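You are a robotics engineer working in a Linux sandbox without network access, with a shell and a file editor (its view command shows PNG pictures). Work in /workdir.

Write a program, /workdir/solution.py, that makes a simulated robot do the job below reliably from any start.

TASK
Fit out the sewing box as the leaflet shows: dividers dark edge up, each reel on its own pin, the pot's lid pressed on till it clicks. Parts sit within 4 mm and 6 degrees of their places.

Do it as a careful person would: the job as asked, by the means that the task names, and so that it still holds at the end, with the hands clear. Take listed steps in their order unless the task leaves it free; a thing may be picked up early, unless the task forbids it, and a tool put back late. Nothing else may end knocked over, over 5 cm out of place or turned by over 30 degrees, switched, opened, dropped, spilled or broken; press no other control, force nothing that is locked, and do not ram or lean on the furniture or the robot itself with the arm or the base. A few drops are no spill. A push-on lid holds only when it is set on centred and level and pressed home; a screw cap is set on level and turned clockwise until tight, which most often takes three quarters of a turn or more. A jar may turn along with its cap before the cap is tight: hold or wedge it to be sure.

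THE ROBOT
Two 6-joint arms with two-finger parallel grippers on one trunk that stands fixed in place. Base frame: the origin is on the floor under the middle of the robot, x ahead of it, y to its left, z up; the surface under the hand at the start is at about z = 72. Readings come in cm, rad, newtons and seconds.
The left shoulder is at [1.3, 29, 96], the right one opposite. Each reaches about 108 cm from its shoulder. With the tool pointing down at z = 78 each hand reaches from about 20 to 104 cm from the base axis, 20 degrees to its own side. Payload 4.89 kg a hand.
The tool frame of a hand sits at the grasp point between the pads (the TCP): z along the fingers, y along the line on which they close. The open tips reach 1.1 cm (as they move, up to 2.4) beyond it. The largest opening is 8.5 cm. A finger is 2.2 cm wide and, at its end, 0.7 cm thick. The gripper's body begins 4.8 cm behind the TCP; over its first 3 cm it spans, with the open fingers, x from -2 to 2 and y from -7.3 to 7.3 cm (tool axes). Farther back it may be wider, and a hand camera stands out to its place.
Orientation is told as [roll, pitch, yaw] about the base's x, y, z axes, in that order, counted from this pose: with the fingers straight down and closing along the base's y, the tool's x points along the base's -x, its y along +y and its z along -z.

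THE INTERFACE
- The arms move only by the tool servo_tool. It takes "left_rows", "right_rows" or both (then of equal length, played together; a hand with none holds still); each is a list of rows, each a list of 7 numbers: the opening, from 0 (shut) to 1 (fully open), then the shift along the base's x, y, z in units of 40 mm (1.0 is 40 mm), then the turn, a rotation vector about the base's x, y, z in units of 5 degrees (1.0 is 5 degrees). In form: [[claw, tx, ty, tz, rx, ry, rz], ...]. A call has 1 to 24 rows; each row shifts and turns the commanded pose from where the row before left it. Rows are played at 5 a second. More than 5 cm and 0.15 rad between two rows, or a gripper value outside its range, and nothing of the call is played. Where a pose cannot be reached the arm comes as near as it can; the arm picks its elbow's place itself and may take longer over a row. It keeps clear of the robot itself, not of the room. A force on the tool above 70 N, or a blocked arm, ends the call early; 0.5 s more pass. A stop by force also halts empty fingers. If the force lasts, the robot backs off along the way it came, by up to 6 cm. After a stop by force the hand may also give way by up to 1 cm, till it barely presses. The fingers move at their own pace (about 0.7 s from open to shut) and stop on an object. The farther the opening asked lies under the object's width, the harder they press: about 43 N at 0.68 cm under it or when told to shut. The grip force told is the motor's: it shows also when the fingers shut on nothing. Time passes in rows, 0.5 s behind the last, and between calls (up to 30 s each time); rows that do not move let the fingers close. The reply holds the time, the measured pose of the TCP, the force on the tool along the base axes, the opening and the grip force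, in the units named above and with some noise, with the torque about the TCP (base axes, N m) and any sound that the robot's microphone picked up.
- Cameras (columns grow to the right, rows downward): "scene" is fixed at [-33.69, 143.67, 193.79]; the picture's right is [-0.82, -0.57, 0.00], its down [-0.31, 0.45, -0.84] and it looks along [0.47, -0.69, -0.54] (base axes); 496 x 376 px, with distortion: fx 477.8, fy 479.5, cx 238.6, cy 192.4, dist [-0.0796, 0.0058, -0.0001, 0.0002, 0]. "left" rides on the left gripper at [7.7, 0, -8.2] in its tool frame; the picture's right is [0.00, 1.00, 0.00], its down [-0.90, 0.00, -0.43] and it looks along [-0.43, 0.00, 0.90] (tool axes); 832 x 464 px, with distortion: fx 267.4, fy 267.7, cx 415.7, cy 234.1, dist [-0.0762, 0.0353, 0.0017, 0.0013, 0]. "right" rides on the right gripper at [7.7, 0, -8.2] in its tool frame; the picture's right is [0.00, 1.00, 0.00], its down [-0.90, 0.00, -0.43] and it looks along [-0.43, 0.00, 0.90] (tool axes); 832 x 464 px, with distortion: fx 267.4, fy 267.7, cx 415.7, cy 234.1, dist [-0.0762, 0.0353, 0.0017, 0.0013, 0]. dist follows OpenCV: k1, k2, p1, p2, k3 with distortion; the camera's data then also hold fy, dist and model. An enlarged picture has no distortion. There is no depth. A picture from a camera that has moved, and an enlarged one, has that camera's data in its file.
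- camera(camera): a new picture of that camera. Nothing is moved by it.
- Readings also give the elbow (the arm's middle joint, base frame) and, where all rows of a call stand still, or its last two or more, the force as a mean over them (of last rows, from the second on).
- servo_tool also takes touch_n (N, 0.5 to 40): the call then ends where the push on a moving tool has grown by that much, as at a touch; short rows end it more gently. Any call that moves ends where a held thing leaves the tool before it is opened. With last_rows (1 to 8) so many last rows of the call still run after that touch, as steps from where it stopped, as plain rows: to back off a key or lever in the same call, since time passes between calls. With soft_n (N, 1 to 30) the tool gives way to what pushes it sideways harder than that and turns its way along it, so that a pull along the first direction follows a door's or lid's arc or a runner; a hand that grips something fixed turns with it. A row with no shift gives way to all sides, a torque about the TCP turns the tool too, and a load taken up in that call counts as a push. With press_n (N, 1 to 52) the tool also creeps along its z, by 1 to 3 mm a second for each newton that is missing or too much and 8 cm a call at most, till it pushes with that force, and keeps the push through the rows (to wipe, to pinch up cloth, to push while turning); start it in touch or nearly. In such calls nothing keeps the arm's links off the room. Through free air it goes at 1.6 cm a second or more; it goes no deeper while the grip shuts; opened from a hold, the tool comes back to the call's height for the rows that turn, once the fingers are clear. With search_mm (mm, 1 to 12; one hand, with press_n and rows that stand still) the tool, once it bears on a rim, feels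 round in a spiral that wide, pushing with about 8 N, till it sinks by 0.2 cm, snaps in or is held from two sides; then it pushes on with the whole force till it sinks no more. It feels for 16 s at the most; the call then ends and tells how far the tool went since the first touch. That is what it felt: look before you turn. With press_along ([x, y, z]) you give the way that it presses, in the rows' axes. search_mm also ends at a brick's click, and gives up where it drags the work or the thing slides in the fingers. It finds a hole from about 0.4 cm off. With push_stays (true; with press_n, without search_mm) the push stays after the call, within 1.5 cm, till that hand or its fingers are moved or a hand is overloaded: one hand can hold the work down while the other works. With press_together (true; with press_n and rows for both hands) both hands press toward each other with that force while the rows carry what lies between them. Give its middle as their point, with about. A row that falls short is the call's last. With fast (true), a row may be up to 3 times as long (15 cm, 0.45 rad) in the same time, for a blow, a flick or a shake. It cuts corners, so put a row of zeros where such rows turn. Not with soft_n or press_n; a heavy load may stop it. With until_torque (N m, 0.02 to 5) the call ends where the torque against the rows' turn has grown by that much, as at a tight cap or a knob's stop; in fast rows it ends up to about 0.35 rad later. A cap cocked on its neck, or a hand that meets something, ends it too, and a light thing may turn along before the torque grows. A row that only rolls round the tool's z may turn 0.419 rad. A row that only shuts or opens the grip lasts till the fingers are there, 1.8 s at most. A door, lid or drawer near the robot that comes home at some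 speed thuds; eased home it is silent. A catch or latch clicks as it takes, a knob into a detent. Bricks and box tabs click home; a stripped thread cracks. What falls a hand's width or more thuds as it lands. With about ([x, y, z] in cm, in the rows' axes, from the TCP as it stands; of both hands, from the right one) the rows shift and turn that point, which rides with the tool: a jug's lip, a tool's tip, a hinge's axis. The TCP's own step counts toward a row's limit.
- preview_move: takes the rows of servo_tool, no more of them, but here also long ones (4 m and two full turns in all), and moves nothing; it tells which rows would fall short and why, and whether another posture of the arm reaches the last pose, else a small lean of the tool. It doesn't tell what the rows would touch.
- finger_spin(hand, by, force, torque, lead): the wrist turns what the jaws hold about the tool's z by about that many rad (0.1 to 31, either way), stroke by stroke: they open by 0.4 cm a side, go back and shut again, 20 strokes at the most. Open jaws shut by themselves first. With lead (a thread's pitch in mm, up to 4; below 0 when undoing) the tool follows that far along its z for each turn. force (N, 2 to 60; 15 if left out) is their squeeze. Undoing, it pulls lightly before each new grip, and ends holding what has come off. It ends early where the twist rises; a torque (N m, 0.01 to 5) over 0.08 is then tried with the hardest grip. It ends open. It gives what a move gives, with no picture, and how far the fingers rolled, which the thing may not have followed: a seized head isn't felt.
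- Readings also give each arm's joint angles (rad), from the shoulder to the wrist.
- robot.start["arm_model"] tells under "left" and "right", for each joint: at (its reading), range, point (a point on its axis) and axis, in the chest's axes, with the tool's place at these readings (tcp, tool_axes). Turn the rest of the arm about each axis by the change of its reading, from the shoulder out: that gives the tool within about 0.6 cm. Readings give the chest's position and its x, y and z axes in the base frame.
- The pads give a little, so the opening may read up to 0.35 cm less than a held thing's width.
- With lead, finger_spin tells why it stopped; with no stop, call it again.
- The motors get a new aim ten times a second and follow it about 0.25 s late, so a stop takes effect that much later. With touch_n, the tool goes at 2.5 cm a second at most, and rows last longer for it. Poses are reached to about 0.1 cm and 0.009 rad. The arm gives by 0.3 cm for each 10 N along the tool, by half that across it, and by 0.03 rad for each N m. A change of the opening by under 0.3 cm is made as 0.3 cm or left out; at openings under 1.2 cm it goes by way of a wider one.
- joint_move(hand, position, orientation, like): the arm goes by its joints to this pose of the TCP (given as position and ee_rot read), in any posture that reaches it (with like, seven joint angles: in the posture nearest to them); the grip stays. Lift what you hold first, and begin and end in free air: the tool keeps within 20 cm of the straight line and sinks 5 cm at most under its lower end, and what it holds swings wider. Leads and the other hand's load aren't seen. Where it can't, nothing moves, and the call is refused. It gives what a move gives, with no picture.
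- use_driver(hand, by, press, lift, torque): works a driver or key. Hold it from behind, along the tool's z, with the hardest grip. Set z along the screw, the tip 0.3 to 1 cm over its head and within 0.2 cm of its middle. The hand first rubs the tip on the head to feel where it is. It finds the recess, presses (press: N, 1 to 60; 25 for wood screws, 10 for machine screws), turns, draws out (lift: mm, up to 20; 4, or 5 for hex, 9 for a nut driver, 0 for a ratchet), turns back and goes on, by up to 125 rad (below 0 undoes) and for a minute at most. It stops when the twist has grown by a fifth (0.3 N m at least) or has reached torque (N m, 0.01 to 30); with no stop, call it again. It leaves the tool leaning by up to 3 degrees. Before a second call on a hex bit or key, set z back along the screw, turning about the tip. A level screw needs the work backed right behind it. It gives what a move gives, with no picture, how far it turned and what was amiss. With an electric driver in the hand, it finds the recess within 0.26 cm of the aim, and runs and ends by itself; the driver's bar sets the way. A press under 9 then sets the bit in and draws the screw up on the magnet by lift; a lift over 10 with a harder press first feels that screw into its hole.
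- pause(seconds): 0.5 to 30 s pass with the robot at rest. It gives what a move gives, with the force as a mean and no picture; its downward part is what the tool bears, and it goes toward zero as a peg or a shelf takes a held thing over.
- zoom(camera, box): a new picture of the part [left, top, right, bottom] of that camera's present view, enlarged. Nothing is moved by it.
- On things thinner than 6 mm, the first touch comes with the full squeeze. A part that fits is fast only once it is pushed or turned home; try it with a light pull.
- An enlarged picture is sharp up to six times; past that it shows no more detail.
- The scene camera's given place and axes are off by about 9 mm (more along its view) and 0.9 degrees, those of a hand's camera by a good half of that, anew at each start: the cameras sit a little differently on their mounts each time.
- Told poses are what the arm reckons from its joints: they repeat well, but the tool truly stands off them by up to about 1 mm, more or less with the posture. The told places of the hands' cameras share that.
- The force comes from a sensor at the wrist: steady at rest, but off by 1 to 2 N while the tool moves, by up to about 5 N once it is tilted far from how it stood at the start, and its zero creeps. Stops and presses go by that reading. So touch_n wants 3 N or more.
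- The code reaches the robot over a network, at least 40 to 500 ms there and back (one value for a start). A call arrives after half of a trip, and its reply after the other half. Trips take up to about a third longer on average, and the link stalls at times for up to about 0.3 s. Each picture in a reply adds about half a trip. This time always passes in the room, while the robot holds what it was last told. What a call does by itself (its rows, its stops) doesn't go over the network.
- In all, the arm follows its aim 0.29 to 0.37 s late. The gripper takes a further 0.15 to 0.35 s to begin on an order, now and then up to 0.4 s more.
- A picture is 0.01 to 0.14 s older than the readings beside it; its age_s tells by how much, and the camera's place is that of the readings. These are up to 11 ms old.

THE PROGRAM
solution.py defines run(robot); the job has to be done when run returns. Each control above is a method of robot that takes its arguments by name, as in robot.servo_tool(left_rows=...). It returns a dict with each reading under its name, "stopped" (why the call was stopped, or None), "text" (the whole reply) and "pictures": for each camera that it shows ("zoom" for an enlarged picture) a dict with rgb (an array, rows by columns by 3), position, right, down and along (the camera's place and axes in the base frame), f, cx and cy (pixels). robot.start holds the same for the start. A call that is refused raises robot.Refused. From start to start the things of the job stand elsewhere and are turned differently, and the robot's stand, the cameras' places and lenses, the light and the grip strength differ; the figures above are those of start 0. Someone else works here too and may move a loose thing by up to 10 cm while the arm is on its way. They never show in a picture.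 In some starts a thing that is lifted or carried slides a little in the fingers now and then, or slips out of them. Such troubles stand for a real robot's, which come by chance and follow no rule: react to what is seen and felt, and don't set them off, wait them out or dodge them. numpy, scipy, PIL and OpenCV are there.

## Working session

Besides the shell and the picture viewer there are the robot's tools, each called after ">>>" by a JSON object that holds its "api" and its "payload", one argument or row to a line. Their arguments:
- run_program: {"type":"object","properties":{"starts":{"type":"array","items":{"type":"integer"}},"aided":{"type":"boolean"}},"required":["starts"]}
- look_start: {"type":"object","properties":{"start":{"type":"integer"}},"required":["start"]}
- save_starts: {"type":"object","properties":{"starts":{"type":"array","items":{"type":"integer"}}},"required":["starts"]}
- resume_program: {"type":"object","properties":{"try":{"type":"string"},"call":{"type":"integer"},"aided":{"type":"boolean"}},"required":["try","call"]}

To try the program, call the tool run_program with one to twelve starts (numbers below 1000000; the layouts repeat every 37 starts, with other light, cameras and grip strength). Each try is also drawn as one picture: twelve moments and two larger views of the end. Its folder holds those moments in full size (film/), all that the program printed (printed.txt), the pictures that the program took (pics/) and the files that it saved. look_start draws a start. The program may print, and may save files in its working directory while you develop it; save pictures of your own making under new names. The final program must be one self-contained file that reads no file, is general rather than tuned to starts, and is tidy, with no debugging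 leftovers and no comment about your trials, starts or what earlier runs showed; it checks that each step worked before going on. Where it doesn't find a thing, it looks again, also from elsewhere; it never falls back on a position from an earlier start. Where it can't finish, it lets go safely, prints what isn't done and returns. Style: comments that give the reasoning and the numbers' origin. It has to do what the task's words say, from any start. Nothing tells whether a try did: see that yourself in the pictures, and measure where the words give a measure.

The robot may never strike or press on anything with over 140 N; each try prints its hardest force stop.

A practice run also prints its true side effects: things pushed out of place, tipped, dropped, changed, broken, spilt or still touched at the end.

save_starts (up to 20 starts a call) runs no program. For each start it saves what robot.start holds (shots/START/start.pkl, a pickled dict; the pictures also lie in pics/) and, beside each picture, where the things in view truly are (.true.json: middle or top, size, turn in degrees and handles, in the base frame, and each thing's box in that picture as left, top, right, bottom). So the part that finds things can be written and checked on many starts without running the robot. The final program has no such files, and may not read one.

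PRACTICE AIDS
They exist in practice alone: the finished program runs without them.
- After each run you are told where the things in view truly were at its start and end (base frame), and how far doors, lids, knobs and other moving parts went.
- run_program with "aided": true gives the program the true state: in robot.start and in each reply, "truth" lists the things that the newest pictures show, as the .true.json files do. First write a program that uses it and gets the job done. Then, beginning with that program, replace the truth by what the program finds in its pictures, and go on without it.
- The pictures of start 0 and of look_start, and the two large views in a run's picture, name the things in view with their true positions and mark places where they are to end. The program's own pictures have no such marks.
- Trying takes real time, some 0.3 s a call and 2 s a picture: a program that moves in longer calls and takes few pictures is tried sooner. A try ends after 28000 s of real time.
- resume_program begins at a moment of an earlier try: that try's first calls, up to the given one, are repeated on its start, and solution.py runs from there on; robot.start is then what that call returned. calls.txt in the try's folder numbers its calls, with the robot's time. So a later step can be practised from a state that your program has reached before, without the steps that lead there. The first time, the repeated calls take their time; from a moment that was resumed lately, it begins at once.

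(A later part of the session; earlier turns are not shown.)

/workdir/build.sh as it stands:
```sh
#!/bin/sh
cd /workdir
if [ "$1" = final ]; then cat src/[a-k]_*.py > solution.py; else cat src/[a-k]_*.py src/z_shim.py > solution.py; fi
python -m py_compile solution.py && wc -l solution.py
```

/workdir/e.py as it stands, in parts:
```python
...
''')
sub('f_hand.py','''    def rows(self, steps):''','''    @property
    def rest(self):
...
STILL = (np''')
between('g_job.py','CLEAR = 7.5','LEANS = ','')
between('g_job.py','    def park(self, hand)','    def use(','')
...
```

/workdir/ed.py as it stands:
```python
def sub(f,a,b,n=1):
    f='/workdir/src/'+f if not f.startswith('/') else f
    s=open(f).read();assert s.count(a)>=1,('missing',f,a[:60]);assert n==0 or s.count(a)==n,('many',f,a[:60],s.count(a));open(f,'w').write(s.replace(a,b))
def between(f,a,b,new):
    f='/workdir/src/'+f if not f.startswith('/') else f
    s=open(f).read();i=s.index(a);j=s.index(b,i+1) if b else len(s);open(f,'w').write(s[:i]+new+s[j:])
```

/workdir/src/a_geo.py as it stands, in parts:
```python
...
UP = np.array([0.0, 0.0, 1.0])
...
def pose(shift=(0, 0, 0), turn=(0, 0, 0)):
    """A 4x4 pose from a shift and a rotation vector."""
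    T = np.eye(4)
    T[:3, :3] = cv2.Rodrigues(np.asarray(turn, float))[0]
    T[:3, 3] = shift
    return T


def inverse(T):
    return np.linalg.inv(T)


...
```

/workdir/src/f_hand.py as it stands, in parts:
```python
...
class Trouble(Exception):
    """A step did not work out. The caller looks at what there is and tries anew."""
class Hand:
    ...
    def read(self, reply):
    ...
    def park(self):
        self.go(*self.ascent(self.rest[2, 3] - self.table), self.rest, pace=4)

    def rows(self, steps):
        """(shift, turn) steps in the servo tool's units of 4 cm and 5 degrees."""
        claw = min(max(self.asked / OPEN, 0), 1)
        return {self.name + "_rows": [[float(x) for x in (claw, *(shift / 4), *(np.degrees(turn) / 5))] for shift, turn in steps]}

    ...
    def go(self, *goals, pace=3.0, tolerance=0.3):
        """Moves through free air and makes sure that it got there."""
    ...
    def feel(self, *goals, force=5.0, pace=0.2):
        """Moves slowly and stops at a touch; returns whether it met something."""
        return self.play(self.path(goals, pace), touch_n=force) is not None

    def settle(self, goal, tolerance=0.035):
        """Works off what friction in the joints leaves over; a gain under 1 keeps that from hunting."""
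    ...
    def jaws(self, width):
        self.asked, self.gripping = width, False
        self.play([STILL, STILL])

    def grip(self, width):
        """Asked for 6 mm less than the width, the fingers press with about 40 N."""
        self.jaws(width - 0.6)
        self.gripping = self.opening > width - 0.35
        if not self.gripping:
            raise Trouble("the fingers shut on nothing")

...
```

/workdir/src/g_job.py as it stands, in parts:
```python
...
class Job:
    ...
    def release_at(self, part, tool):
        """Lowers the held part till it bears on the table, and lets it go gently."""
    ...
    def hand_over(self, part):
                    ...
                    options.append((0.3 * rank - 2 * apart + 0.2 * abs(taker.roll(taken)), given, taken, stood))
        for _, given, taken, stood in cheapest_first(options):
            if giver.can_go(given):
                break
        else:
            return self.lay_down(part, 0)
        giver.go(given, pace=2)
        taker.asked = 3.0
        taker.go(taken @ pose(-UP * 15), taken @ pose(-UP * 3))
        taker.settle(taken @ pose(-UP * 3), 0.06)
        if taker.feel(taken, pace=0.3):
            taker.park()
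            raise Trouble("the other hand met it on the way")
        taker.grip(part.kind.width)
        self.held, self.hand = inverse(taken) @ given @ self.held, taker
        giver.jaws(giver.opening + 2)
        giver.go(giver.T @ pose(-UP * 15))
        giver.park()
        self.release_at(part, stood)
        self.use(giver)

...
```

>>> {"api": "run_program", "payload": {
  "starts": [2,7,16,23],
  "aided": true
}}

```text
start 2: the program ran to its end; ended at 2224 s after 1148 calls; force stops 0; side effects: none; picture: runs/032_start2/film.png
truly, at the start (base frame, cm): sewing box middle [43.7, 51.9, 74.7], turned -45.0 degrees; long divider middle [25.0, 69.5, 73.9], turned -45.0 degrees; short divider middle [21.8, 66.4, 73.9], turned -45.0 degrees; long divider middle [31.2, 75.7, 73.9], turned -45.0 degrees; short divider middle [28.1, 72.6, 73.9], turned -45.0 degrees; red cotton reel middle [71.8, 35.7, 74.7], turned -45.0 degrees; orange cotton reel middle [58.8, 39.5, 74.7], turned -45.0 degrees; yellow cotton reel middle [75.9, 31.6, 74.7], turned -45.0 degrees; green cotton reel middle [63.4, 44.1, 74.7], turned -45.0 degrees; blue cotton reel middle [62.9, 35.4, 74.7], turned -45.0 degrees; purple cotton reel middle [67.5, 40.0, 74.7], turned -45.0 degrees; pincushion block middle [55.2, 33.3, 75.3], turned -45.0 degrees; button pot middle [61.6, 26.9, 74.6], turned -45.0 degrees; brass thimble middle [66.3, 22.0, 73.6], turned -45.0 degrees; button pot lid middle [69.3, 28.7, 73.1], turned -45.0 degrees; divider tray middle [26.5, 71.1, 72.8], turned -45.0 degrees
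truly, at the end (base frame, cm): sewing box middle [43.6, 52.0, 74.7], turned -46.0 degrees; long divider middle [41.6, 50.1, 74.4], turned -46.0 degrees; short divider middle [46.0, 49.5, 74.4], turned -135.0 degrees; long divider middle [45.5, 53.9, 74.4], turned -45.0 degrees; short divider middle [41.1, 54.5, 74.4], turned 44.0 degrees; red cotton reel middle [42.6, 60.8, 75.2], turned -15.0 degrees; orange cotton reel middle [47.5, 55.8, 75.2], turned 67.0 degrees; yellow cotton reel middle [52.4, 50.8, 75.2], turned -119.0 degrees; green cotton reel middle [38.7, 57.0, 75.2], turned -175.0 degrees; blue cotton reel middle [43.7, 52.0, 75.2], turned -60.0 degrees; purple cotton reel middle [48.5, 47.0, 75.2], turned -1.0 degrees; pincushion block middle [34.8, 53.2, 75.8], turned -45.0 degrees; button pot middle [39.7, 48.3, 75.1], turned -25.0 degrees; brass thimble middle [44.6, 43.1, 76.5], turned -52.0 degrees; button pot lid middle [39.7, 48.3, 76.9], turned -44.0 degrees; muddy handkerchief middle [62.2, -34.3, 76.1], its own corners [[65.0, -20.2, 76.1], [48.5, -31.0, 76.1], [59.3, -47.6, 76.1], [75.8, -36.8, 76.1]], 100% lying open
back long divider: DROPPED
back long divider: the left arm did not get to its goal
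front long divider: DROPPED
left short divider: DROPPED
right short divider: DROPPED
red reel: DROPPED
orange reel: DROPPED
yellow reel: DROPPED
green reel: DROPPED
blue reel: DROPPED
purple reel: DROPPED
pincushion: DROPPED
button pot: DROPPED
thimble: DROPPED
lid: DROPPED
The sewing box is fitted out.

start 7: the program ran to its end; ended at 2787 s after 1508 calls; force stops 0; side effects: none; picture: runs/032_start7/film.png
truly, at the start (base frame, cm): sewing box middle [44.2, 50.6, 74.7], turned -45.0 degrees; long divider middle [25.0, 69.5, 73.9], turned -45.0 degrees; short divider middle [21.8, 66.4, 73.9], turned -45.0 degrees; long divider middle [31.2, 75.7, 73.9], turned -45.0 degrees; short divider middle [28.1, 72.6, 73.9], turned -45.0 degrees; red cotton reel middle [71.8, 35.7, 74.7], turned -45.0 degrees; orange cotton reel middle [58.8, 39.5, 74.7], turned -45.0 degrees; yellow cotton reel middle [75.9, 31.6, 74.7], turned -45.0 degrees; green cotton reel middle [63.4, 44.1, 74.7], turned -45.0 degrees; blue cotton reel middle [62.9, 35.4, 74.7], turned -45.0 degrees; purple cotton reel middle [67.5, 40.0, 74.7], turned -45.0 degrees; pincushion block middle [55.2, 33.3, 75.3], turned -45.0 degrees; button pot middle [61.6, 26.9, 74.6], turned -45.0 degrees; brass thimble middle [66.3, 22.0, 73.6], turned -45.0 degrees; button pot lid middle [69.3, 28.7, 73.1], turned -45.0 degrees; divider tray middle [26.5, 71.1, 72.8], turned -45.0 degrees
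truly, at the end (base frame, cm): sewing box middle [44.1, 50.5, 74.7], turned -45.0 degrees; long divider middle [42.2, 48.6, 74.4], turned -45.0 degrees; short divider middle [46.5, 48.1, 74.4], turned -135.0 degrees; long divider middle [46.0, 52.5, 74.4], turned 136.0 degrees; short divider middle [41.6, 53.0, 74.4], turned 45.0 degrees; red cotton reel middle [42.9, 59.3, 75.2], turned -97.0 degrees; orange cotton reel middle [47.9, 54.4, 75.2], turned -44.0 degrees; yellow cotton reel middle [52.9, 49.5, 75.2], turned -91.0 degrees; green cotton reel middle [39.2, 55.5, 75.2], turned 8.0 degrees; blue cotton reel middle [44.1, 50.6, 75.2], turned -46.0 degrees; purple cotton reel middle [49.1, 45.6, 75.2], turned -155.0 degrees; pincushion block middle [35.4, 51.6, 75.8], turned -44.0 degrees; button pot middle [40.3, 46.6, 75.1], turned -79.0 degrees; brass thimble middle [45.3, 41.8, 76.5], turned -45.0 degrees; button pot lid middle [40.3, 46.6, 76.9], turned -44.0 degrees; muddy handkerchief middle [62.2, -34.3, 76.1], its own corners [[65.0, -20.2, 76.1], [48.5, -31.0, 76.1], [59.3, -47.6, 76.1], [75.8, -36.8, 76.1]], 100% lying open
back long divider: DROPPED
front long divider: DROPPED
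left short divider: DROPPED
left short divider: it is no longer where it was
right short divider: DROPPED
red reel: DROPPED
orange reel: DROPPED
yellow reel: DROPPED
green reel: DROPPED
blue reel: DROPPED
purple reel: DROPPED
pincushion: DROPPED
button pot: DROPPED
thimble: DROPPED
lid: DROPPED
The sewing box is fitted out.

start 16: the program ran to its end; ended at 2262 s after 1186 calls; force stops 0; side effects: none; picture: runs/032_start16/film.png
truly, at the start (base frame, cm): sewing box middle [67.0, -10.5, 74.7], turned -90.0 degrees; long divider middle [66.8, 16.5, 73.9], turned -90.0 degrees; short divider middle [62.4, 16.5, 73.9], turned -90.0 degrees; long divider middle [75.6, 16.5, 73.9], turned -90.0 degrees; short divider middle [71.2, 16.5, 73.9], turned -90.0 degrees; red cotton reel middle [76.0, -40.5, 74.7], turned -90.0 degrees; orange cotton reel middle [69.5, -28.7, 74.7], turned -90.0 degrees; yellow cotton reel middle [76.0, -46.3, 74.7], turned -90.0 degrees; green cotton reel middle [76.0, -28.7, 74.7], turned -90.0 degrees; blue cotton reel middle [69.5, -34.5, 74.7], turned -90.0 degrees; purple cotton reel middle [76.0, -34.5, 74.7], turned -90.0 degrees; pincushion block middle [62.6, -30.5, 75.3], turned -90.0 degrees; button pot middle [62.6, -39.5, 74.6], turned -90.0 degrees; brass thimble middle [62.4, -46.3, 73.6], turned -90.0 degrees; button pot lid middle [69.3, -43.7, 73.1], turned -90.0 degrees; divider tray middle [69.0, 16.5, 72.8], turned -90.0 degrees
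truly, at the end (base frame, cm): sewing box middle [66.9, -10.4, 74.7], turned -90.0 degrees; long divider middle [64.3, -10.4, 74.4], turned 90.0 degrees; short divider middle [66.9, -13.9, 74.4], turned 0.0 degrees; long divider middle [69.6, -10.4, 74.4], turned 90.0 degrees; short divider middle [66.9, -6.9, 74.4], turned 0.0 degrees; red cotton reel middle [72.4, -3.3, 75.2], turned 76.0 degrees; orange cotton reel middle [72.4, -10.4, 75.2], turned -89.0 degrees; yellow cotton reel middle [72.4, -17.4, 75.2], turned -19.0 degrees; green cotton reel middle [67.0, -3.4, 75.2], turned 46.0 degrees; blue cotton reel middle [67.0, -10.4, 75.2], turned -116.0 degrees; purple cotton reel middle [67.0, -17.3, 75.2], turned -165.0 degrees; pincushion block middle [61.5, -3.4, 75.8], turned -90.0 degrees; button pot middle [61.6, -10.4, 75.1], turned 72.0 degrees; brass thimble middle [61.5, -17.3, 76.5], turned -90.0 degrees; button pot lid middle [61.6, -10.4, 76.9], turned -88.0 degrees; notions tray middle [69.0, -37.5, 72.8], turned -90.0 degrees
back long divider: DROPPED
front long divider: DROPPED
left short divider: DROPPED
right short divider: DROPPED
red reel: DROPPED
orange reel: DROPPED
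yellow reel: DROPPED
yellow reel: the fingers met something on their way down
green reel: DROPPED
blue reel: DROPPED
purple reel: DROPPED
pincushion: DROPPED
button pot: DROPPED
thimble: DROPPED
lid: DROPPED
The sewing box is fitted out.

start 23: the program ran to its end; ended at 2381 s after 1218 calls; force stops 0; side effects: none; picture: runs/032_start23/film.png
truly, at the start (base frame, cm): sewing box middle [67.0, -5.5, 74.7], turned -90.0 degrees; long divider middle [66.8, 21.5, 73.9], turned -90.0 degrees; short divider middle [62.4, 21.5, 73.9], turned -90.0 degrees; long divider middle [75.6, 21.5, 73.9], turned -90.0 degrees; short divider middle [71.2, 21.5, 73.9], turned -90.0 degrees; red cotton reel middle [76.0, -35.5, 74.7], turned -90.0 degrees; orange cotton reel middle [69.5, -23.7, 74.7], turned -90.0 degrees; yellow cotton reel middle [76.0, -41.3, 74.7], turned -90.0 degrees; green cotton reel middle [76.0, -23.7, 74.7], turned -90.0 degrees; blue cotton reel middle [69.5, -29.5, 74.7], turned -90.0 degrees; purple cotton reel middle [76.0, -29.5, 74.7], turned -90.0 degrees; pincushion block middle [62.6, -25.5, 75.3], turned -90.0 degrees; button pot middle [62.6, -34.5, 74.6], turned -90.0 degrees; brass thimble middle [62.4, -41.3, 73.6], turned -90.0 degrees; button pot lid middle [69.3, -38.7, 73.1], turned -90.0 degrees; divider tray middle [69.0, 21.5, 72.8], turned -90.0 degrees
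truly, at the end (base frame, cm): sewing box middle [66.8, -5.4, 74.7], turned -90.0 degrees; long divider middle [64.1, -5.4, 74.4], turned 90.0 degrees; short divider middle [66.8, -8.9, 74.4], turned -180.0 degrees; long divider middle [69.5, -5.4, 74.4], turned 90.0 degrees; short divider middle [66.8, -1.9, 74.4], turned 0.0 degrees; red cotton reel middle [72.2, 1.7, 75.2], turned -105.0 degrees; orange cotton reel middle [72.3, -5.4, 75.2], turned -14.0 degrees; yellow cotton reel middle [72.3, -12.4, 75.2], turned -81.0 degrees; green cotton reel middle [66.8, 1.6, 75.2], turned 44.0 degrees; blue cotton reel middle [66.9, -5.4, 75.2], turned -136.0 degrees; purple cotton reel middle [66.9, -12.4, 75.2], turned -108.0 degrees; pincushion block middle [61.4, 1.5, 75.8], turned 91.0 degrees; button pot middle [61.5, -5.4, 75.1], turned -95.0 degrees; brass thimble middle [61.4, -12.5, 76.5], turned -91.0 degrees; button pot lid middle [61.5, -5.4, 76.9], turned -91.0 degrees
back long divider: DROPPED
front long divider: DROPPED
left short divider: DROPPED
left short divider: it slipped out of the fingers
right short divider: DROPPED
red reel: DROPPED
orange reel: DROPPED
yellow reel: DROPPED
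green reel: DROPPED
blue reel: DROPPED
purple reel: DROPPED
pincushion: DROPPED
button pot: DROPPED
thimble: DROPPED
lid: DROPPED
The sewing box is fitted out.
```

```bash
cd /workdir && ls runs | tail -8 && ./build.sh final && cp solution.py final_033.py && cp -r src src_bak_033 && (python -m pyflakes solution.py 2>&1 | head); grep -nE "open\(|pickle|truth|DROP|print\(|start [0-9]|trial|earlier run" solution.py; awk 'length>140' solution.py | wc -l; awk 'length>130' solution.py | wc -l; cat src/a_geo.py src/b_shapes.py
```

```text
030_start9
031_start12
031_start45
031_start55
032_start16
032_start2
032_start23
032_start7
1805 solution.py
python3.13: No module named pyflakes
1774:                print(f"{part.name}: {trouble}")
1789:                print(f"last look: {trouble}")
1801:        print(f"Stopped: {trouble}.")
1805:    print(f"Not fitted: {undone}." if undone else "The sewing box is fitted out.")
7
16
import copy
import itertools
from contextlib import suppress
from dataclasses import dataclass, field, replace
from functools import cache, cached_property

import cv2
import numpy as np
from scipy.optimize import least_squares
from scipy.spatial import ConvexHull
from scipy.spatial.transform import Rotation

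UP = np.array([0.0, 0.0, 1.0])
rad = np.radians


def pose(shift=(0, 0, 0), turn=(0, 0, 0)):
    """A 4x4 pose from a shift and a rotation vector."""
    T = np.eye(4)
    T[:3, :3] = cv2.Rodrigues(np.asarray(turn, float))[0]
    T[:3, 3] = shift
    return T


def inverse(T):
    return np.linalg.inv(T)


def apply(T, points):
    return np.asarray(points, float) @ T[:3, :3].T + T[:3, 3]


def shifted(T, shift):
    return pose(shift) @ T


def turned(T, about, turn):
    return pose(about, turn) @ pose(-about) @ T


def at_height(T, z):
    return shifted(T, UP * (z - T[2, 3]))


def turn_between(A, B):
    """The rotation vector, in base axes, that turns pose A into pose B."""
    return Rotation.from_matrix(B[:3, :3] @ A[:3, :3].T).as_rotvec()


def yaw_of(T):
    return np.arctan2(T[1, 0], T[0, 0])


def wrap(angle, period=2 * np.pi):
    return (angle + period / 2) % period - period / 2


def norm(v):
    return np.linalg.norm(v, axis=-1)


def unit(v):
    return v / norm(v)[..., None]


def tilt_of(T):
    return np.arccos(np.clip(T[2, 2], -1, 1))


def tool_pose(point, heading, lean=0.0):
    """Fingers down, the camera facing `heading`, the tips swung that way by `lean`."""
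    return pose(point, UP * heading) @ pose(turn=(0, np.pi - lean, 0))


def heading_of(T):
    return np.arctan2(-T[0, 1], T[1, 1])


# --------------------------------------------------------------------------- shapes

class Solid:
    """A convex piece of a thing: its bounding planes and samples along its edges.

    A row of `edges` is: point (3), tangent (3), the normals of the two faces that meet
    there (3 + 3; zero on the flank of a round piece), the rounding radius, a weight and
    whether the edge shows as a crease too, and not only in outline.
    """

    def __init__(self, planes, edges, corners, clear=False, bevel=0.0):
        self.planes = np.array(planes, float)
        self.edges = np.array(edges, float).reshape(-1, 15)
        self.corners = np.array(corners, float)
        self.clear = clear
        self.graze = 0.03 + 0.3 * bevel  # a sight line may cut this deep into the sharp-edged hull

    def depth(self, points):
        """How far points lie inside; negative outside."""
        return (self.planes[:, 3] - points @ self.planes[:, :3].T).min(axis=-1)

    def hides(self, eye, points):
        """Whether the sight line to each point passes through."""
        room = self.planes[:, 3] - self.graze - self.planes[:, :3] @ eye
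        rate = (points - eye) @ self.planes[:, :3].T + 1e-12
        t = room / rate
        return np.where(rate < 0, t, 0).max(axis=1, initial=0) < np.where(rate > 0, t, 1).min(axis=1, initial=1)


def along(low, high, step=0.35):
    """Evenly spread samples that keep off the two ends."""
    n = max(2, int(round(abs(high - low) / step)))
    return low + (np.arange(n) + 0.5) / n * (high - low)


def block(xs, ys, zs, weight=1.0, bevel=0.0, creases=False, step=0.35, foot=1.0):
    """A cuboid. `foot` weighs its lower edges, which shadows blur."""
    limits = np.sort([xs, ys, zs], axis=1).astype(float)
    axes = np.eye(3)
    faces = [(k, sign * axes[k], limits[k, end]) for k in range(3) for end, sign in enumerate((-1, 1))]
    edges = []
    for (i, n1, a), (j, n2, b) in itertools.combinations(faces, 2):
        w = weight * (foot if n2[2] < 0 else 1)
        if i != j and w:
            k = 3 - i - j
            corner = a * axes[i] + b * axes[j] - bevel * (n1 + n2)
            edges += [[*(corner + s * axes[k]), *np.cross(n1, n2), *n1, *n2, bevel, w, creases]
                      for s in along(*limits[k], step)]
    return Solid([[*n, n[k] * a] for k, n, a in faces], edges, list(itertools.product(*limits)), bevel=bevel)


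def round_piece(radii, zs, at=(0, 0), weight=1.0, rims=(1, 1), creases=False, clear=False):
    """A cylinder, or with two radii a cone's stump, along z. `rims` weighs its two circles."""
    radii = np.broadcast_to(radii, 2).astype(float)
    ends = np.array([[*at, z] for z in zs], float)
    slope = (radii[0] - radii[1]) / (zs[1] - zs[0])
    spokes = [np.array([np.cos(a), np.sin(a), 0]) for a in along(0, 2 * np.pi, min(0.6, 0.3 / radii.max()))]
    sides = [(s + slope * UP) / np.hypot(1, slope) for s in spokes]
    inscribed = np.cos(np.pi / len(spokes))
    planes = [[*n, n @ (ends[0] + radii[0] * inscribed * s)] for s, n in zip(spokes, sides)]
    planes += [[0, 0, -1, -zs[0]], [0, 0, 1, zs[1]]]
    edges = [[*(end + r * s), *np.cross(UP, s), *n, *cap, 0, w, creases]
             for end, r, cap, w in zip(ends, radii, (-UP, UP), rims) if w for s, n in zip(spokes, sides)]
    edges += [[*at, z, *(way * UP), *np.zeros(6), np.interp(z, zs, radii), weight, 0]
              for z in along(*zs) for way in (-1, 1) if weight]
    return Solid(planes, edges, [end + r * s for end, r in zip(ends, radii) for s in spokes], clear)


def lump(points):
    """The hull of some points: it hides and obstructs, but has no sharp edges."""
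    return Solid(ConvexHull(points).equations * [1, 1, 1, -1], [], points)


def marking(points, tangents, facing, weight):
    """Edges drawn on a face; they fill no space."""
    edges = [[*p, *t, *facing, *facing, 0, weight, True] for p, t in zip(points, tangents)]
    return Solid([[0, 0, 0, -1e3]], edges, points, clear=True)


def circle(radius, z, step=0.3):
    angles = along(0, 2 * np.pi, min(0.6, step / radius))
    return np.c_[radius * np.cos(angles), radius * np.sin(angles), np.full(len(angles), z)]


def line(start, end, count):
    return np.linspace(start, end, count)


def loop(points, weight=1.0, facing=UP):
    tangents = np.roll(points, -1, axis=0) - np.roll(points, 1, axis=0)
    return marking(points, tangents / norm(tangents)[:, None], facing, weight)


class Shape:
    """A rigid thing made of solids, with its origin in the middle of its foot."""

    def __init__(self, *solids):
        self.solids, self.load = solids, []
        self.corners = np.vstack([s.corners for s in solids])
        self.middle = (self.corners.min(axis=0) + self.corners.max(axis=0)) / 2
        self.radius = norm(self.corners - self.middle).max()
        self.edges = np.vstack([s.edges for s in solids])
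        # Where a face runs on flush into the next solid, no edge is seen.
        n1, n2 = self.edges[:, 6:9], self.edges[:, 9:12]
        sharp = self.edges[:, :3] + self.edges[:, 12:13] * (n1 + n2)
        self.flush = [(self.depth(sharp + 0.1 * b - 0.03 * a) > 0) & (self.depth(sharp + 0.1 * b + 0.03 * a) < 0)
                      for a, b in ((n1, n2), (n2, n1))]

    def holding(self, load):
        """The same shape with things riding in it, which hide some of its edges."""
        loaded = copy.copy(self)
        loaded.load = load
        return loaded

    @cached_property
    def filling(self):
        """Points spread through the inside."""
        ranges = [along(low, high, 0.7) for low, high in zip(self.corners.min(axis=0), self.corners.max(axis=0))]
        points = np.array(list(itertools.product(*ranges)))
        return points[self.depth(points) > 0.1]

    def depth(self, points):
        return np.max([s.depth(points) for s in self.solids], axis=0)

    def hides(self, T, eye, points):
        back = inverse(T)
        eye, points = apply(back, eye), apply(back, points)
        rays = (points - eye) / norm(points - eye)[:, None]
        near = np.flatnonzero(norm(np.cross(rays, self.middle - eye)) < self.radius)
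        hidden = np.zeros(len(points), bool)
        for solid in self.solids:
            if len(near) and not solid.clear:
                hidden[near] |= solid.hides(eye, points[near])
        for shape, X in self.load:
            hidden |= shape.hides(X, eye, points)
        return hidden

    def outline(self, T, eye):
        """Points, tangents, weights and numbers of the edge samples that face the eye."""
        e = self.edges
        ray = apply(inverse(T), eye) - e[:, :3]
        n1, n2, radius = e[:, 6:9], e[:, 9:12], e[:, 12]
        front1, front2 = (ray * n1).sum(axis=1) > 0, (ray * n2).sum(axis=1) > 0
        flank = ~n1.any(axis=1)
        seen = flank | (front1 != front2) | (front1 & (e[:, 14] > 0))
        seen &= ~(front1 & self.flush[0] | front2 & self.flush[1])
        # On a rounded edge the outline lies where the sight line grazes it.
        side = np.cross(ray, e[:, 3:6])
        distance = norm(side)[:, None] + 1e-9
        seen &= distance[:, 0] - radius > 0.1 * norm(ray)  # an edge seen end-on has no direction
        sine = np.minimum(radius[:, None] / distance, 1)
        toward = np.cross(e[:, 3:6], side)
        side *= np.where((side * (n1 + n2)).sum(axis=1) < 0, -1, 1)[:, None]
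        points = e[:, :3] + sine * (np.sqrt(1 - sine ** 2) * side + sine * toward)
        return apply(T, points[seen]), e[seen, 3:6] @ T[:3, :3].T, e[seen, 13], np.flatnonzero(seen)


def overlap(shape, T, others):
    """The greatest share of a shape that would lie inside another thing."""
    points = apply(T, shape.filling)
    return max(((other.depth(apply(inverse(X), points)) > 0).mean() for other, X in others), default=0)
```

```bash
cd /workdir && cat src/c_models.py src/d_view.py
```

```text
# --------------------------------------------------------------------------- the kit
# Sizes are in cm, as measured on the parts. The box's axes: x to the right, y to the back.

TABLE = 72.0  # nominal; each hand measures it anew on the box
TRAY_FLOOR = 0.5
FLOOR, RIM, PIN_TOP, PEG_TOP = 1.0, 3.8, 4.4, 5.4
PITCH_X, PITCH_Y = 7.0, 5.4  # from one compartment to the next
TELLING = 3.0  # the weight of a divider's ends, which tell a long one from a short one


@dataclass(eq=False)
class Kind:
    """What a sort of thing looks like and how it is held."""
    shape: Shape
    paint: list  # (colour, points on the surface, the share of them that should show it)
    period: float = 0.0  # the turn about z after which it is the same again; 0 if it is round
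    width: float = 0.0  # between the pads
    clear: float = 0.0  # the fingertips stay this far over its foot, to clear what stands round its place
    grip_x: float = 0.0  # where along its length it is held
    entry: float = RIM  # the height over the table at which its foot first meets its place
    aside: float = 0.0  # it is measured this far along x from its place, where the view is better
    seated: float = 0.6  # stopped less than this far over its seat, it is past all that could catch it
    blur: float = 0.15  # a coarse search may blur its edges this much before they run together
    opaque: Shape = None  # what hides the points of its paint, if not all of it does
    reversible: bool = False  # it is the same upside down
    toppled: "Kind" = None  # what it looks like when it lies, and the light falls on its side
    inverted: "Kind" = None  # the same, upside down

    def look_at(self, T):
        return (self.inverted if T[2, 2] < -0.85 else self.toppled if T[2, 2] < 0.75 else None) or self

    def flipped(self, T):
        return turned(T, apply(T, self.shape.middle), np.pi * T[:3, 0])

    @property
    def height(self):
        return self.shape.corners[:, 2].max()


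def box_kind():
    solids = [block((-11.2, 11.2), (-8.8, 8.8), (0, FLOOR), weight=0)]
    for s in (-1, 1):
        # Walls, a rail for the pot, and the lining that is cut by the dividers' grooves.
        solids += [block((-11.3, 11.3), (s * 8.2, s * 8.9), (0, RIM), 0.4, 0.1, step=0.5, foot=0),
                   block((s * 10.6, s * 11.3), (-8.2, 8.2), (0, RIM), 0.4, 0.1, step=0.5, foot=0),
                   block((s * 2.28, s * 3.08), (-7.38, -3.4), (FLOOR, 1.85), 0.5, 0.1, step=0.5, foot=0)]
        solids += [block(xs, (s * 7.8, s * 8.2), (FLOOR, RIM), 0.6, creases=True, step=0.5)
                   for xs in ((-10.6, -3.79), (-3.21, 3.21), (3.79, 10.6))]
        solids += [block((s * 10.2, s * 10.6), ys, (FLOOR, RIM), 0.6, creases=True, step=0.5)
                   for ys in ((-7.8, -2.99), (-2.41, 2.41), (2.99, 7.8))]
    posts = [(x, y, 0.32, PIN_TOP) for x in (-1, 0, 1) for y in (0, 1)] + [(1, -1, 0.6, PEG_TOP)]
    for x, y, radius, top in posts:
        at = (x * PITCH_X, y * PITCH_Y)
        solids += [round_piece(radius, (FLOOR, top - 0.25), at, rims=(0, 1)),
                   round_piece((radius, radius - 0.1), (top - 0.25, top), at, weight=0, rims=(0, 1))]
    corners = np.array([(-10.7, -8.3, RIM), (10.7, -8.3, RIM), (10.7, 8.3, RIM), (-10.7, 8.3, RIM)])
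    rim = np.vstack([line(a, b, 8) for a, b in zip(corners, np.roll(corners, 1, axis=0))])
    felt = np.array([(x * PITCH_X + dx, y * PITCH_Y + dy, FLOOR) for x, y, _, _ in posts for dx in (-1.9, 1.9) for dy in (-1, 1)])
    return Kind(Shape(*solids), [("dark wood", rim, 0.6), ("felt", felt, 0.4)], 2 * np.pi)


def divider_kind(half, notch, notches_up):
    def spans(cut):
        """The stretches of wood in its upper and in its lower half."""
        cut_up, whole = [(-half, -notch - cut), (cut - notch, notch - cut), (notch + cut, half)], [(-half, half)]
        return (cut_up, whole) if notches_up else (whole, cut_up)

    ys, top, pale = (-0.25, 0.25), RIM - FLOOR, 2.45
    upper, lower = spans(0.29)
    solids = [block(xs, ys, zs, 0.5, creases=True) for row, zs in ((upper, (top / 2, top)), (lower, (0, top / 2))) for xs in row]
    for y, facing in zip(ys, ((0, -1, 0), (0, 1, 0))):
        border = [(x, y, pale) for xs in upper for x in along(*xs)]
        solids += [marking(border, [(1, 0, 0)] * len(border), facing, 1)]
        solids += [marking(line((x, y, 0.3), (x, y, 2.2), 6), [UP] * 6, facing, TELLING) for x in (-half, half)]
    faces = [np.vstack([line((s * 0.5, y, z), (s * (half - 0.5), y, z), 8) for y in ys for z in (0.5, 2)]) for s in (-1, 1)]
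    toppled = Kind(Shape(*solids), [("pale wood", points, 0.75) for points in faces], np.pi)
    inverted = replace(toppled, paint=[("pale wood", line((-half, 0, 0), (half, 0, 0), 20), 0.6)])

    upper, lower = spans(0.44 if notches_up else 0.29)  # a notch flares at its mouth
    solids = [block(xs, ys, (top / 2, top), creases=True, foot=0) for xs in upper]
    solids += [block(xs, ys, (0, top / 2), 0.3) for xs in lower]
    # Only the few cross edges fix it lengthwise, so they are sampled densely.
    solids += [marking(line((x, -0.15, top), (x, 0.15, top), 4), [(0, 1, 0)] * 4, UP, TELLING if abs(x) == half else 1)
               for x in np.ravel(upper)]
    paint = [("dark wood", line((s * 0.5, 0, top), (s * (half - 0.3), 0, top), 10), 0.4) for s in (-1, 1)]
    # Held this far off its middle, one end lies right under the camera; it shows best against the pale table.
    return Kind(Shape(*solids), paint, np.pi, width=0.5, clear=1.1, grip_x=min(0, 9.0 - half), aside=-1.7, seated=0.25,
                toppled=toppled, inverted=inverted)


def reel_kind(colour):
    shape = Shape(round_piece(1.46, (4.05, 4.4), weight=0, rims=(0.5, 1), creases=True),
                  round_piece(1.42, (0.35, 4.05), weight=0.6, rims=(0, 0)),
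                  round_piece(1.46, (0, 0.35), weight=0, rims=(0.6, 0.5), creases=True),
                  *(loop(circle(r, z), 1, facing) for r in (0.38, 1.3) for z, facing in ((4.42, UP), (-0.02, -UP))))
    labels, thread = np.vstack([circle(0.85, z, 0.7) for z in (-0.02, 4.42)]), np.vstack([circle(1.45, z, 0.8) for z in (1.2, 3.2)])
    toppled = Kind(shape, [("lit orange thread" if colour == "orange" else colour + " thread", thread, 0.6)])
    return Kind(shape, [(colour, labels, 0.9), (colour + " thread", thread, 0.5)], width=2.9, clear=2.4, entry=PIN_TOP, reversible=True, toppled=toppled)


def cushion_kind():
    def oval(scale, z, step):
        spokes = circle(1, 0, step)
        return np.sign(spokes) * abs(spokes) ** 0.65 * [2.1 * scale, 2.9 * scale, 0] + z * UP

    dome = np.vstack([oval(scale, z, 0.4) for scale, z in ((1, 4.0), (0.93, 4.7), (0.7, 5.3), (0.3, 5.6))])
    wood = block((-2.3, 2.3), (-3.1, 3.1), (0, 4), bevel=0.15, foot=0.6)
    shape = Shape(wood, lump(dome), loop(oval(1, 4.02, 0.15), 0.5))
    faces = np.vstack([s * np.diag([2.3, 3.1, 2]) for s in (-1, 1)]) + 2 * UP
    # Lying, it may show just a sliver of the cushion, so that colour is only asked for at points deep inside.
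    toppled = Kind(shape, [("pink", oval(0.57, 4.5, 0.3), 0.5), ("wood", faces, 0.6)], np.pi, opaque=Shape(wood))
    return Kind(shape, [("pink", oval(0.6, 5.45, 0.5), 0.8)], np.pi, width=6.2, clear=2.95, blur=0.35,
                toppled=toppled, inverted=toppled)


def thimble_kind():
    shape = Shape(round_piece(0.95, (0, 0.22), weight=0, rims=(1, 0.5)), round_piece((0.9, 0.84), (0.22, 1.76), rims=(0, 1)),
                  round_piece((0.84, 0.65), (1.76, 2.18), weight=0, rims=(0, 1), creases=True), loop(circle(0.7, -0.02), 2, -UP))
    toppled = Kind(shape, [("dull brass", np.vstack([circle(0.88, z) for z in (0.4, 1.0, 1.6)]), 0.4)])
    crown = np.vstack([circle(0.4, 2.2), circle(0.78, 1.95), circle(0.88, 1.0)])
    return Kind(shape, [("brass", crown, 0.28)], width=1.8, clear=0.5, entry=PEG_TOP, toppled=toppled, inverted=toppled)


BOX = box_kind()
LONG = divider_kind(10.55, PITCH_X / 2, notches_up=True)
SHORT = divider_kind(8.15, PITCH_Y / 2, notches_up=False)
DIVIDERS = (LONG, SHORT)
CUSHION = cushion_kind()
BUTTONS = np.vstack([circle(r, 1.8, 0.5) for r in (0.7, 1.3)])
POT = Kind(Shape(round_piece(2.16, (0, 4.03), rims=(0.7, 1), clear=True), loop(circle(1.81, 4.2), 0.7)),
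           [("blue button", BUTTONS, 0.04), ("red", BUTTONS, 0.08)], width=4.3, clear=2.95)
THIMBLE = thimble_kind()
LID = Kind(Shape(round_piece((2.41, 2.45), (0, 0.95), weight=0, rims=(0.3, 0)),
                 round_piece((2.45, 2.38), (0.95, 1.1), weight=0, rims=(0, 1), creases=True)),
           [("red", np.vstack([circle(0.3, 1.1), circle(1.9, 1.1, 1)]), 0.9)], width=4.85, clear=0.2, entry=FLOOR + 4.2, aside=2.5, seated=0.25)


def tip_reach(opening):
    """How far the fingertips stand beyond the TCP: the fingers swing on an arc as they open."""
    return np.interp(opening, [0, 1.7, 2.9, 4.25, 5.1, 6.45, 8.52], [2.42, 2.44, 2.38, 2.23, 2.08, 1.8, 1.09])


@cache
def gripper_shape(opening, margin=0.0):
    """Pads, their holders, the linkage and the body, in the tool frame."""
    y, tip, m = opening / 2, tip_reach(opening), margin
    solids = [block((-3.2, 3.2), (-7.3, 7.3), (-7, -5.5), weight=0)]
    for s in (-1, 1):
        solids += [block((-1.1 - m, 1.1 + m), (s * (y - m / 3), s * (y + 0.7 + m)), (tip - 3.8, tip + m), weight=0),
                   block((-0.8 - m, 0.8 + m), (s * y, s * (y + 1.4 + m)), (tip - 3.8, tip - 0.2 + m), weight=0),
                   block((-1.4 - m, 1.4 + m), (s * (y - m / 3), s * (y + 2.1 + m)), (-6, tip - 3.3 + m), weight=0)]
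        solids += [block((-2 - m, 2 + m), (s * min(y, 1.2 + k), s * (min(y + out, 7.3) + m)), (-6, tip - back + m), weight=0)
                   for k, out, back in ((4, 3.8, 4.0), (3, 5.0, 5.0), (1.5, 7.3, 6.0))]
    return Shape(*solids)


# --------------------------------------------------------------------------- pictures

def told_camera(picture):
    T = np.eye(4)
    T[:3] = np.array([picture[k] for k in ("right", "down", "along", "position")]).T
    return T


class View:
    """One enlarged (so undistorted) picture, with the camera's corrected pose."""

    def __init__(self, picture, correction, gains, tool, opening):
        self.image = cv2.GaussianBlur((picture["rgb"] * gains).astype(np.float32), (0, 0), 0.9)
        self.size = np.array(self.image.shape[1::-1])
        self.focal, self.centre = picture["f"], np.array([picture["cx"], picture["cy"]])
        self.told = told_camera(picture)
        self.camera = self.told @ correction
        self.tool = tool
        self.gripper = gripper_shape(opening, margin=0.15)
        # Most of a picture is plain surface, so its median contrast is that of the grain.
        rows = self.image[::8]
        self.grain = np.median(norm(rows[:, 2:] - rows[:, :-2]) / (rows[:, 1:-1].mean(axis=2) + 60))

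    @property
    def eye(self):
        return self.camera[:3, 3]

    def local(self, points):
        return (points - self.eye) @ self.camera[:3, :3]

    def project(self, points):
        q = self.local(points)
        return self.focal * q[..., :2] / np.maximum(q[..., 2:], 0.1) + self.centre

    def frames(self, points):
        pixels = self.project(points)
        return ((pixels > 4) & (pixels < self.size - 5)).all(axis=1)

    def shows(self, points, things=()):
        """Whether points are in the picture and hidden neither by the gripper nor by `things`."""
        seen = self.frames(points)
        for shape, T in [(self.gripper, self.tool), *things]:
            seen[seen] = ~shape.hides(T, self.eye, points[seen])
        return seen

    def sample(self, pixels, image=None):
        image = self.image if image is None else image
        return cv2.remap(image, pixels.astype(np.float32), None, cv2.INTER_LINEAR, borderMode=cv2.BORDER_REPLICATE)

    def colours(self, points, things):
        """The colours of those points that are in sight."""
        return self.sample(self.project(points)[None])[0][self.shows(points, things)]

    def edges_of(self, shape, T, others):
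        """The edge samples in sight: points, directions in the picture, weights."""
        points, tangents, weights, index = shape.outline(T, self.eye)
        seen = self.shows(points, [(shape, T), *others])
        points = points[seen]
        ways = self.project(points + 0.01 * tangents[seen]) - self.project(points)
        return points, ways / norm(ways)[:, None], weights[seen], index[seen]

    def match(self, shape, T, others, reach):
        """Finds the picture's edge within `reach` cm of each sample.

        Returns the samples, the normals of the planes through the eye and the edges found,
        the samples' distances from these planes (cm; infinite without an edge) and weights.
        """
        points, ways, weights, index = self.edges_of(shape, T, others)
        if not len(points):
            return points, points, weights, weights, index
        pixels, across = self.project(points), ways[:, ::-1] * [1, -1]
        span = np.maximum(reach * self.focal / self.local(points)[:, 2], 2.0)
        n = int(min(span.max(), 60)) + 3
        lines = pixels[:, None] + np.arange(-n, n + 1)[:, None] * across[:, None]
        colours = sum(self.sample(lines + k * ways[:, None]) for k in (-2, 0, 2)) / 3
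        slope = norm(colours[:, 2:] - colours[:, :-2])
        left, mid, right = slope[:, :-2], slope[:, 1:-1], slope[:, 2:]
        contrast = mid / (colours[:, 2:-2].mean(axis=2) + 60)
        offsets = np.arange(2 - n, n - 1) / span[:, None]
        peaks = (mid >= left) & (mid > right) & (abs(offsets) <= 1) & (contrast > 0.02 + 1.7 * self.grain)
        merit = peaks * np.sqrt(np.minimum(contrast, 0.5)) * np.exp(-1.5 * offsets ** 2)
        best = np.arange(len(points)), merit.argmax(axis=1)
        fraction = (left[best] - right[best]) / np.minimum(2 * (left[best] + right[best]) - 4 * mid[best], -1e-6)
        found = pixels + (best[1] + 2 - n + np.clip(fraction, -1, 1))[:, None] * across
        normals = np.c_[across, ((self.centre - found) * across).sum(axis=1) / self.focal] @ self.camera[:3, :3].T
        normals /= norm(normals)[:, None]
        misses = np.where(merit[best] > 0, ((points - self.eye) * normals).sum(axis=1), np.inf)
        return points, normals, misses, weights, index


def fit(views, shape, start, slack, others=(), reaches=(0.15, 0.1, 0.07, 0.07)):
    """Moves a shape till its edges lie on those in the pictures (robust Gauss-Newton).

    `slack` is how far it may plausibly be from `start`: shifts and turns in its own axes.
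    Returns the pose and the share of the expected edges that were found in place.
    """
    slack, pivot = np.asarray(slack, float), pose(shape.middle)
    state, T, share = np.zeros(6), start, 0.0
    for reach in reaches:
        rows = []
        for view in views:
            points, normals, misses, weights, _ = view.match(shape, T, others, reach)
            normals = normals @ T[:3, :3]
            # An edge is located to half a pixel, and the shapes are true to 0.15 mm.
            noise = np.hypot(0.015, 0.5 * view.local(points)[:, 2] / view.focal)
            rows.append(np.c_[normals, np.cross(apply(inverse(T @ pivot), points), normals), misses, weights, noise])
        rows = np.vstack(rows)
        J, misses, weights, noise = rows[:, :6], np.minimum(rows[:, 6], 1e3), rows[:, 7], rows[:, 8]
        if (misses < 1e3).sum() < 8:
            return T, 0.0
        step = np.zeros(6)
        for scale in (reach, reach / 2, reach / 4, reach / 4):
            w = weights / (4 * noise ** 2) / (1 + ((misses + J @ step) / np.maximum(scale, 1.5 * noise)) ** 2) ** 2
            step = -np.linalg.solve(J.T @ (J * w[:, None]) + np.diag(slack ** -2), J.T @ (w * misses) + state / slack ** 2)
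        state += step
        T = start @ pivot @ pose(state[:3], state[3:]) @ inverse(pivot)
        found = abs(misses + J @ step) < 2 * noise
        share = weights[found].sum() / weights.sum()
        if (weights == TELLING).any():
            share *= (1 + found[weights == TELLING].mean()) / 2
    return T, share


def slopes_of(image, blur):
    """Colour gradients along columns and rows, relative to the brightness so that shade does not matter."""
    soft = cv2.GaussianBlur(image, (0, 0), blur)
    scale = np.float32(np.hypot(blur, 1.2)) / (soft.mean(axis=2, keepdims=True) + 60)
    return [np.gradient(soft, axis=k) * scale for k in (1, 0)]


def edge_merit(slopes, ways):
    """0 to 1: how clearly an edge runs along `ways`. Saturates, so that a few strong edges do not win."""
    across = norm(slopes[0] * ways[..., 1:] - slopes[1] * ways[..., :1])
    lengthwise = norm(slopes[0] * ways[..., :1] + slopes[1] * ways[..., 1:])
    return across / (across + lengthwise + 0.06)


def slide_each(views, shape, starts, shifts, others=(), blur=0.06):
    """Shifts each start pose to where most edge lies under its outline; returns them, the best first."""
    scores, totals = np.zeros((len(starts), len(shifts))), np.full((len(starts), 1), 5.0)
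    for view in views:
        distance = max(view.local(apply(starts[0], shape.middle))[2], 8)
        slopes = slopes_of(view.image, max(0.8, blur * view.focal / distance))
        for k, T in enumerate(starts):
            points, ways, weights, _ = view.edges_of(shape, T, others)
            if len(points):
                some = slice(None, None, 1 + int(len(points) * blur / 18) * 2)
                pixels = view.project(points[some] + shifts[:, None])
                scores[k] += edge_merit([view.sample(pixels, s) for s in slopes], np.float32(ways[some])) @ weights[some]
                totals[k] += weights[some].sum()
    # Among equals the least shift wins.
    scores = scores / totals - 0.005 * norm(shifts)
    return [shifted(starts[k], shifts[scores[k].argmax()]) for k in np.argsort(-scores.max(axis=1), kind="stable")]


def slide(views, shape, starts, shifts, others=()):
    return slide_each(views, shape, starts, shifts, others)[0]


def grid(reach, step, axes=np.eye(3)[:2]):
    """Shifts along the given axes, up to `reach` either way."""
    ranges = [np.arange(-int(r / step), int(r / step) + 1) * step for r in np.broadcast_to(reach, len(axes))]
    return np.stack(np.meshgrid(*ranges), axis=-1).reshape(-1, len(axes)) @ np.asarray(axes)
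```

```bash
cd /workdir && python - <<'E'
from ed import *
sub('a_geo.py','import copy\n','''"""Fits out the sewing box as its leaflet shows: four dividers, six reels, pincushion, pot, thimble and lid.

Each thing has a model of its edges and colours, which is fitted to the pictures of a hand camera;
each camera is first calibrated on the box. A part is found, taken, measured in the fingers together
with the box, lowered by feel and then checked in a new picture. A part that has been moved or has
slipped is searched for, stood up if it lies, and fitted anew.

Lengths are in cm and forces in N. A pose is a 4x4 matrix, in the base frame unless noted.
"""

import copy
''')
sub('f_hand.py','''    def rows(self, steps):''','''    def withdraw(self):
        """Leaves a thing to the other hand: opens, draws back along the fingers and parks."""
        self.jaws(self.opening + 2)
        self.go(self.T @ pose(-UP * 15))
        self.park()

    def rows(self, steps):''')
between('g_job.py','''        taker.go(taken @ pose(-UP * 15), taken @ pose(-UP * 3))''','''        self.release_at(part, stood)''','''        try:
            taker.go(taken @ pose(-UP * 15), taken @ pose(-UP * 3))
            taker.settle(taken @ pose(-UP * 3), 0.06)
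            if taker.feel(taken, pace=0.3):
                raise Trouble("the other hand met it on the way")
            taker.grip(part.kind.width)
        except Trouble:
            taker.withdraw()
            raise
        self.held, self.hand = inverse(taken) @ given @ self.held, taker
        giver.withdraw()
''')
E
./build.sh final; awk 'length>130 {print FILENAME": "$0}' src/[a-k]_*.py
python - <<'E'
import ast,re
s=open('/workdir/solution.py').read();t=ast.parse(s)
names=set()
for n in ast.walk(t):
    if isinstance(n,(ast.FunctionDef,ast.ClassDef)):names.add(n.name)
    if isinstance(n,ast.Name) and isinstance(n.ctx,ast.Store):names.add(n.id)
    if isinstance(n,ast.Attribute) and isinstance(n.ctx,ast.Store):names.add('.'+n.attr)
    if isinstance(n,ast.alias):names.add(n.asname or n.name)
print('used once:',[n for n in names if len(re.findall((r'\.' +n[1:] if n[0]=='.' else r'\b'+n)+r'\b',s))<2])
E
```

```text
1822 solution.py
src/c_models.py:     labels, thread = np.vstack([circle(0.85, z, 0.7) for z in (-0.02, 4.42)]), np.vstack([circle(1.45, z, 0.8) for z in (1.2, 3.2)])
src/c_models.py:     return Kind(shape, [(colour, labels, 0.9), (colour + " thread", thread, 0.5)], width=2.9, clear=2.4, entry=PIN_TOP, reversible=True, toppled=toppled)
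src/c_models.py:            [("red", np.vstack([circle(0.3, 1.1), circle(1.9, 1.1, 1)]), 0.9)], width=4.85, clear=0.2, entry=FLOOR + 4.2, aside=2.5, seated=0.25)
src/e_find.py:             score *= 0.3 + 0.7 * np.minimum(gather(itertools.repeat(colours[colour]), spots, np.ones(len(spots)), turn) / share, 1)
src/g_job.py:                 yield Pick(shifted(tool, aside * ahead), width, max(bite - 0.25, 0.25), final, divider and endwise and skew < 0.14, cost + abs(aside))
src/g_job.py:         return any(self.travel(self.hand.view_pose(point, self.forward + rad(turn), rad(a), distance), tolerance=3) for a in leans)
src/g_job.py:         for turn, lean, distance in ((0, 5, 32), (0, 30, 22), (70, 10, 25), (0, -15, 24), (-70, 10, 25), (-30, 25, 22), (30, 25, 22)):
src/g_job.py:                  for sighting in locate(views, kind, rest, reach + 2, (hand.table, rest[2, 3]), self.things(), 4 if kind in (*DIVIDERS, THIMBLE) else 2)]
src/g_job.py:             if part and quality > SEEN and not overlap(kind.shape, T, self.things()) and paint_match(views, kind, T, self.things()) > 0.4:
src/g_job.py:         points = np.vstack([apply(T, np.vstack([shape.edges[:, :3], shape.corners, shape.filling])) for shape, T in self.things(part)])
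src/g_job.py:             for putting, seat in self.ranked_twins(hand, part, self.box @ part.seat, grip, kind.width + 0.5, self.forward - 0.1)[:1]:
src/g_job.py:                             for taking, source in self.ranked_twins(hand, part, part.pose, grip, kind.width + 1.2, yaw_of(seat), part.avoid)]
src/g_job.py:             if self.travel(at_height(taking, hand.table + HOVER), taking, *(shifted(T, UP * CLEAR) for T in (taking, putting)), putting):
src/g_job.py:                     T, share = fit(views, shape, seat, [0.15, 0.15, 0.1, 0.01, 0.02, 0.02], self.things(part), (0.3, 0.2, 0.1, 0.07))
src/g_job.py:                 cost += 1.5 * sum(norm((pick.tool - failed)[:3, 3]) < 3 and abs(pick.tool[:3, 1] @ failed[:3, 1]) > 0.8 for failed in part.avoid)
src/g_job.py:                 stood = min((pose(spot, UP * (self.forward + turn)) @ taking for turn in rad([-75, 75, -105, 105])), key=lambda T: abs(taker.roll(T)))
used once: ['.force', '.torque']
```

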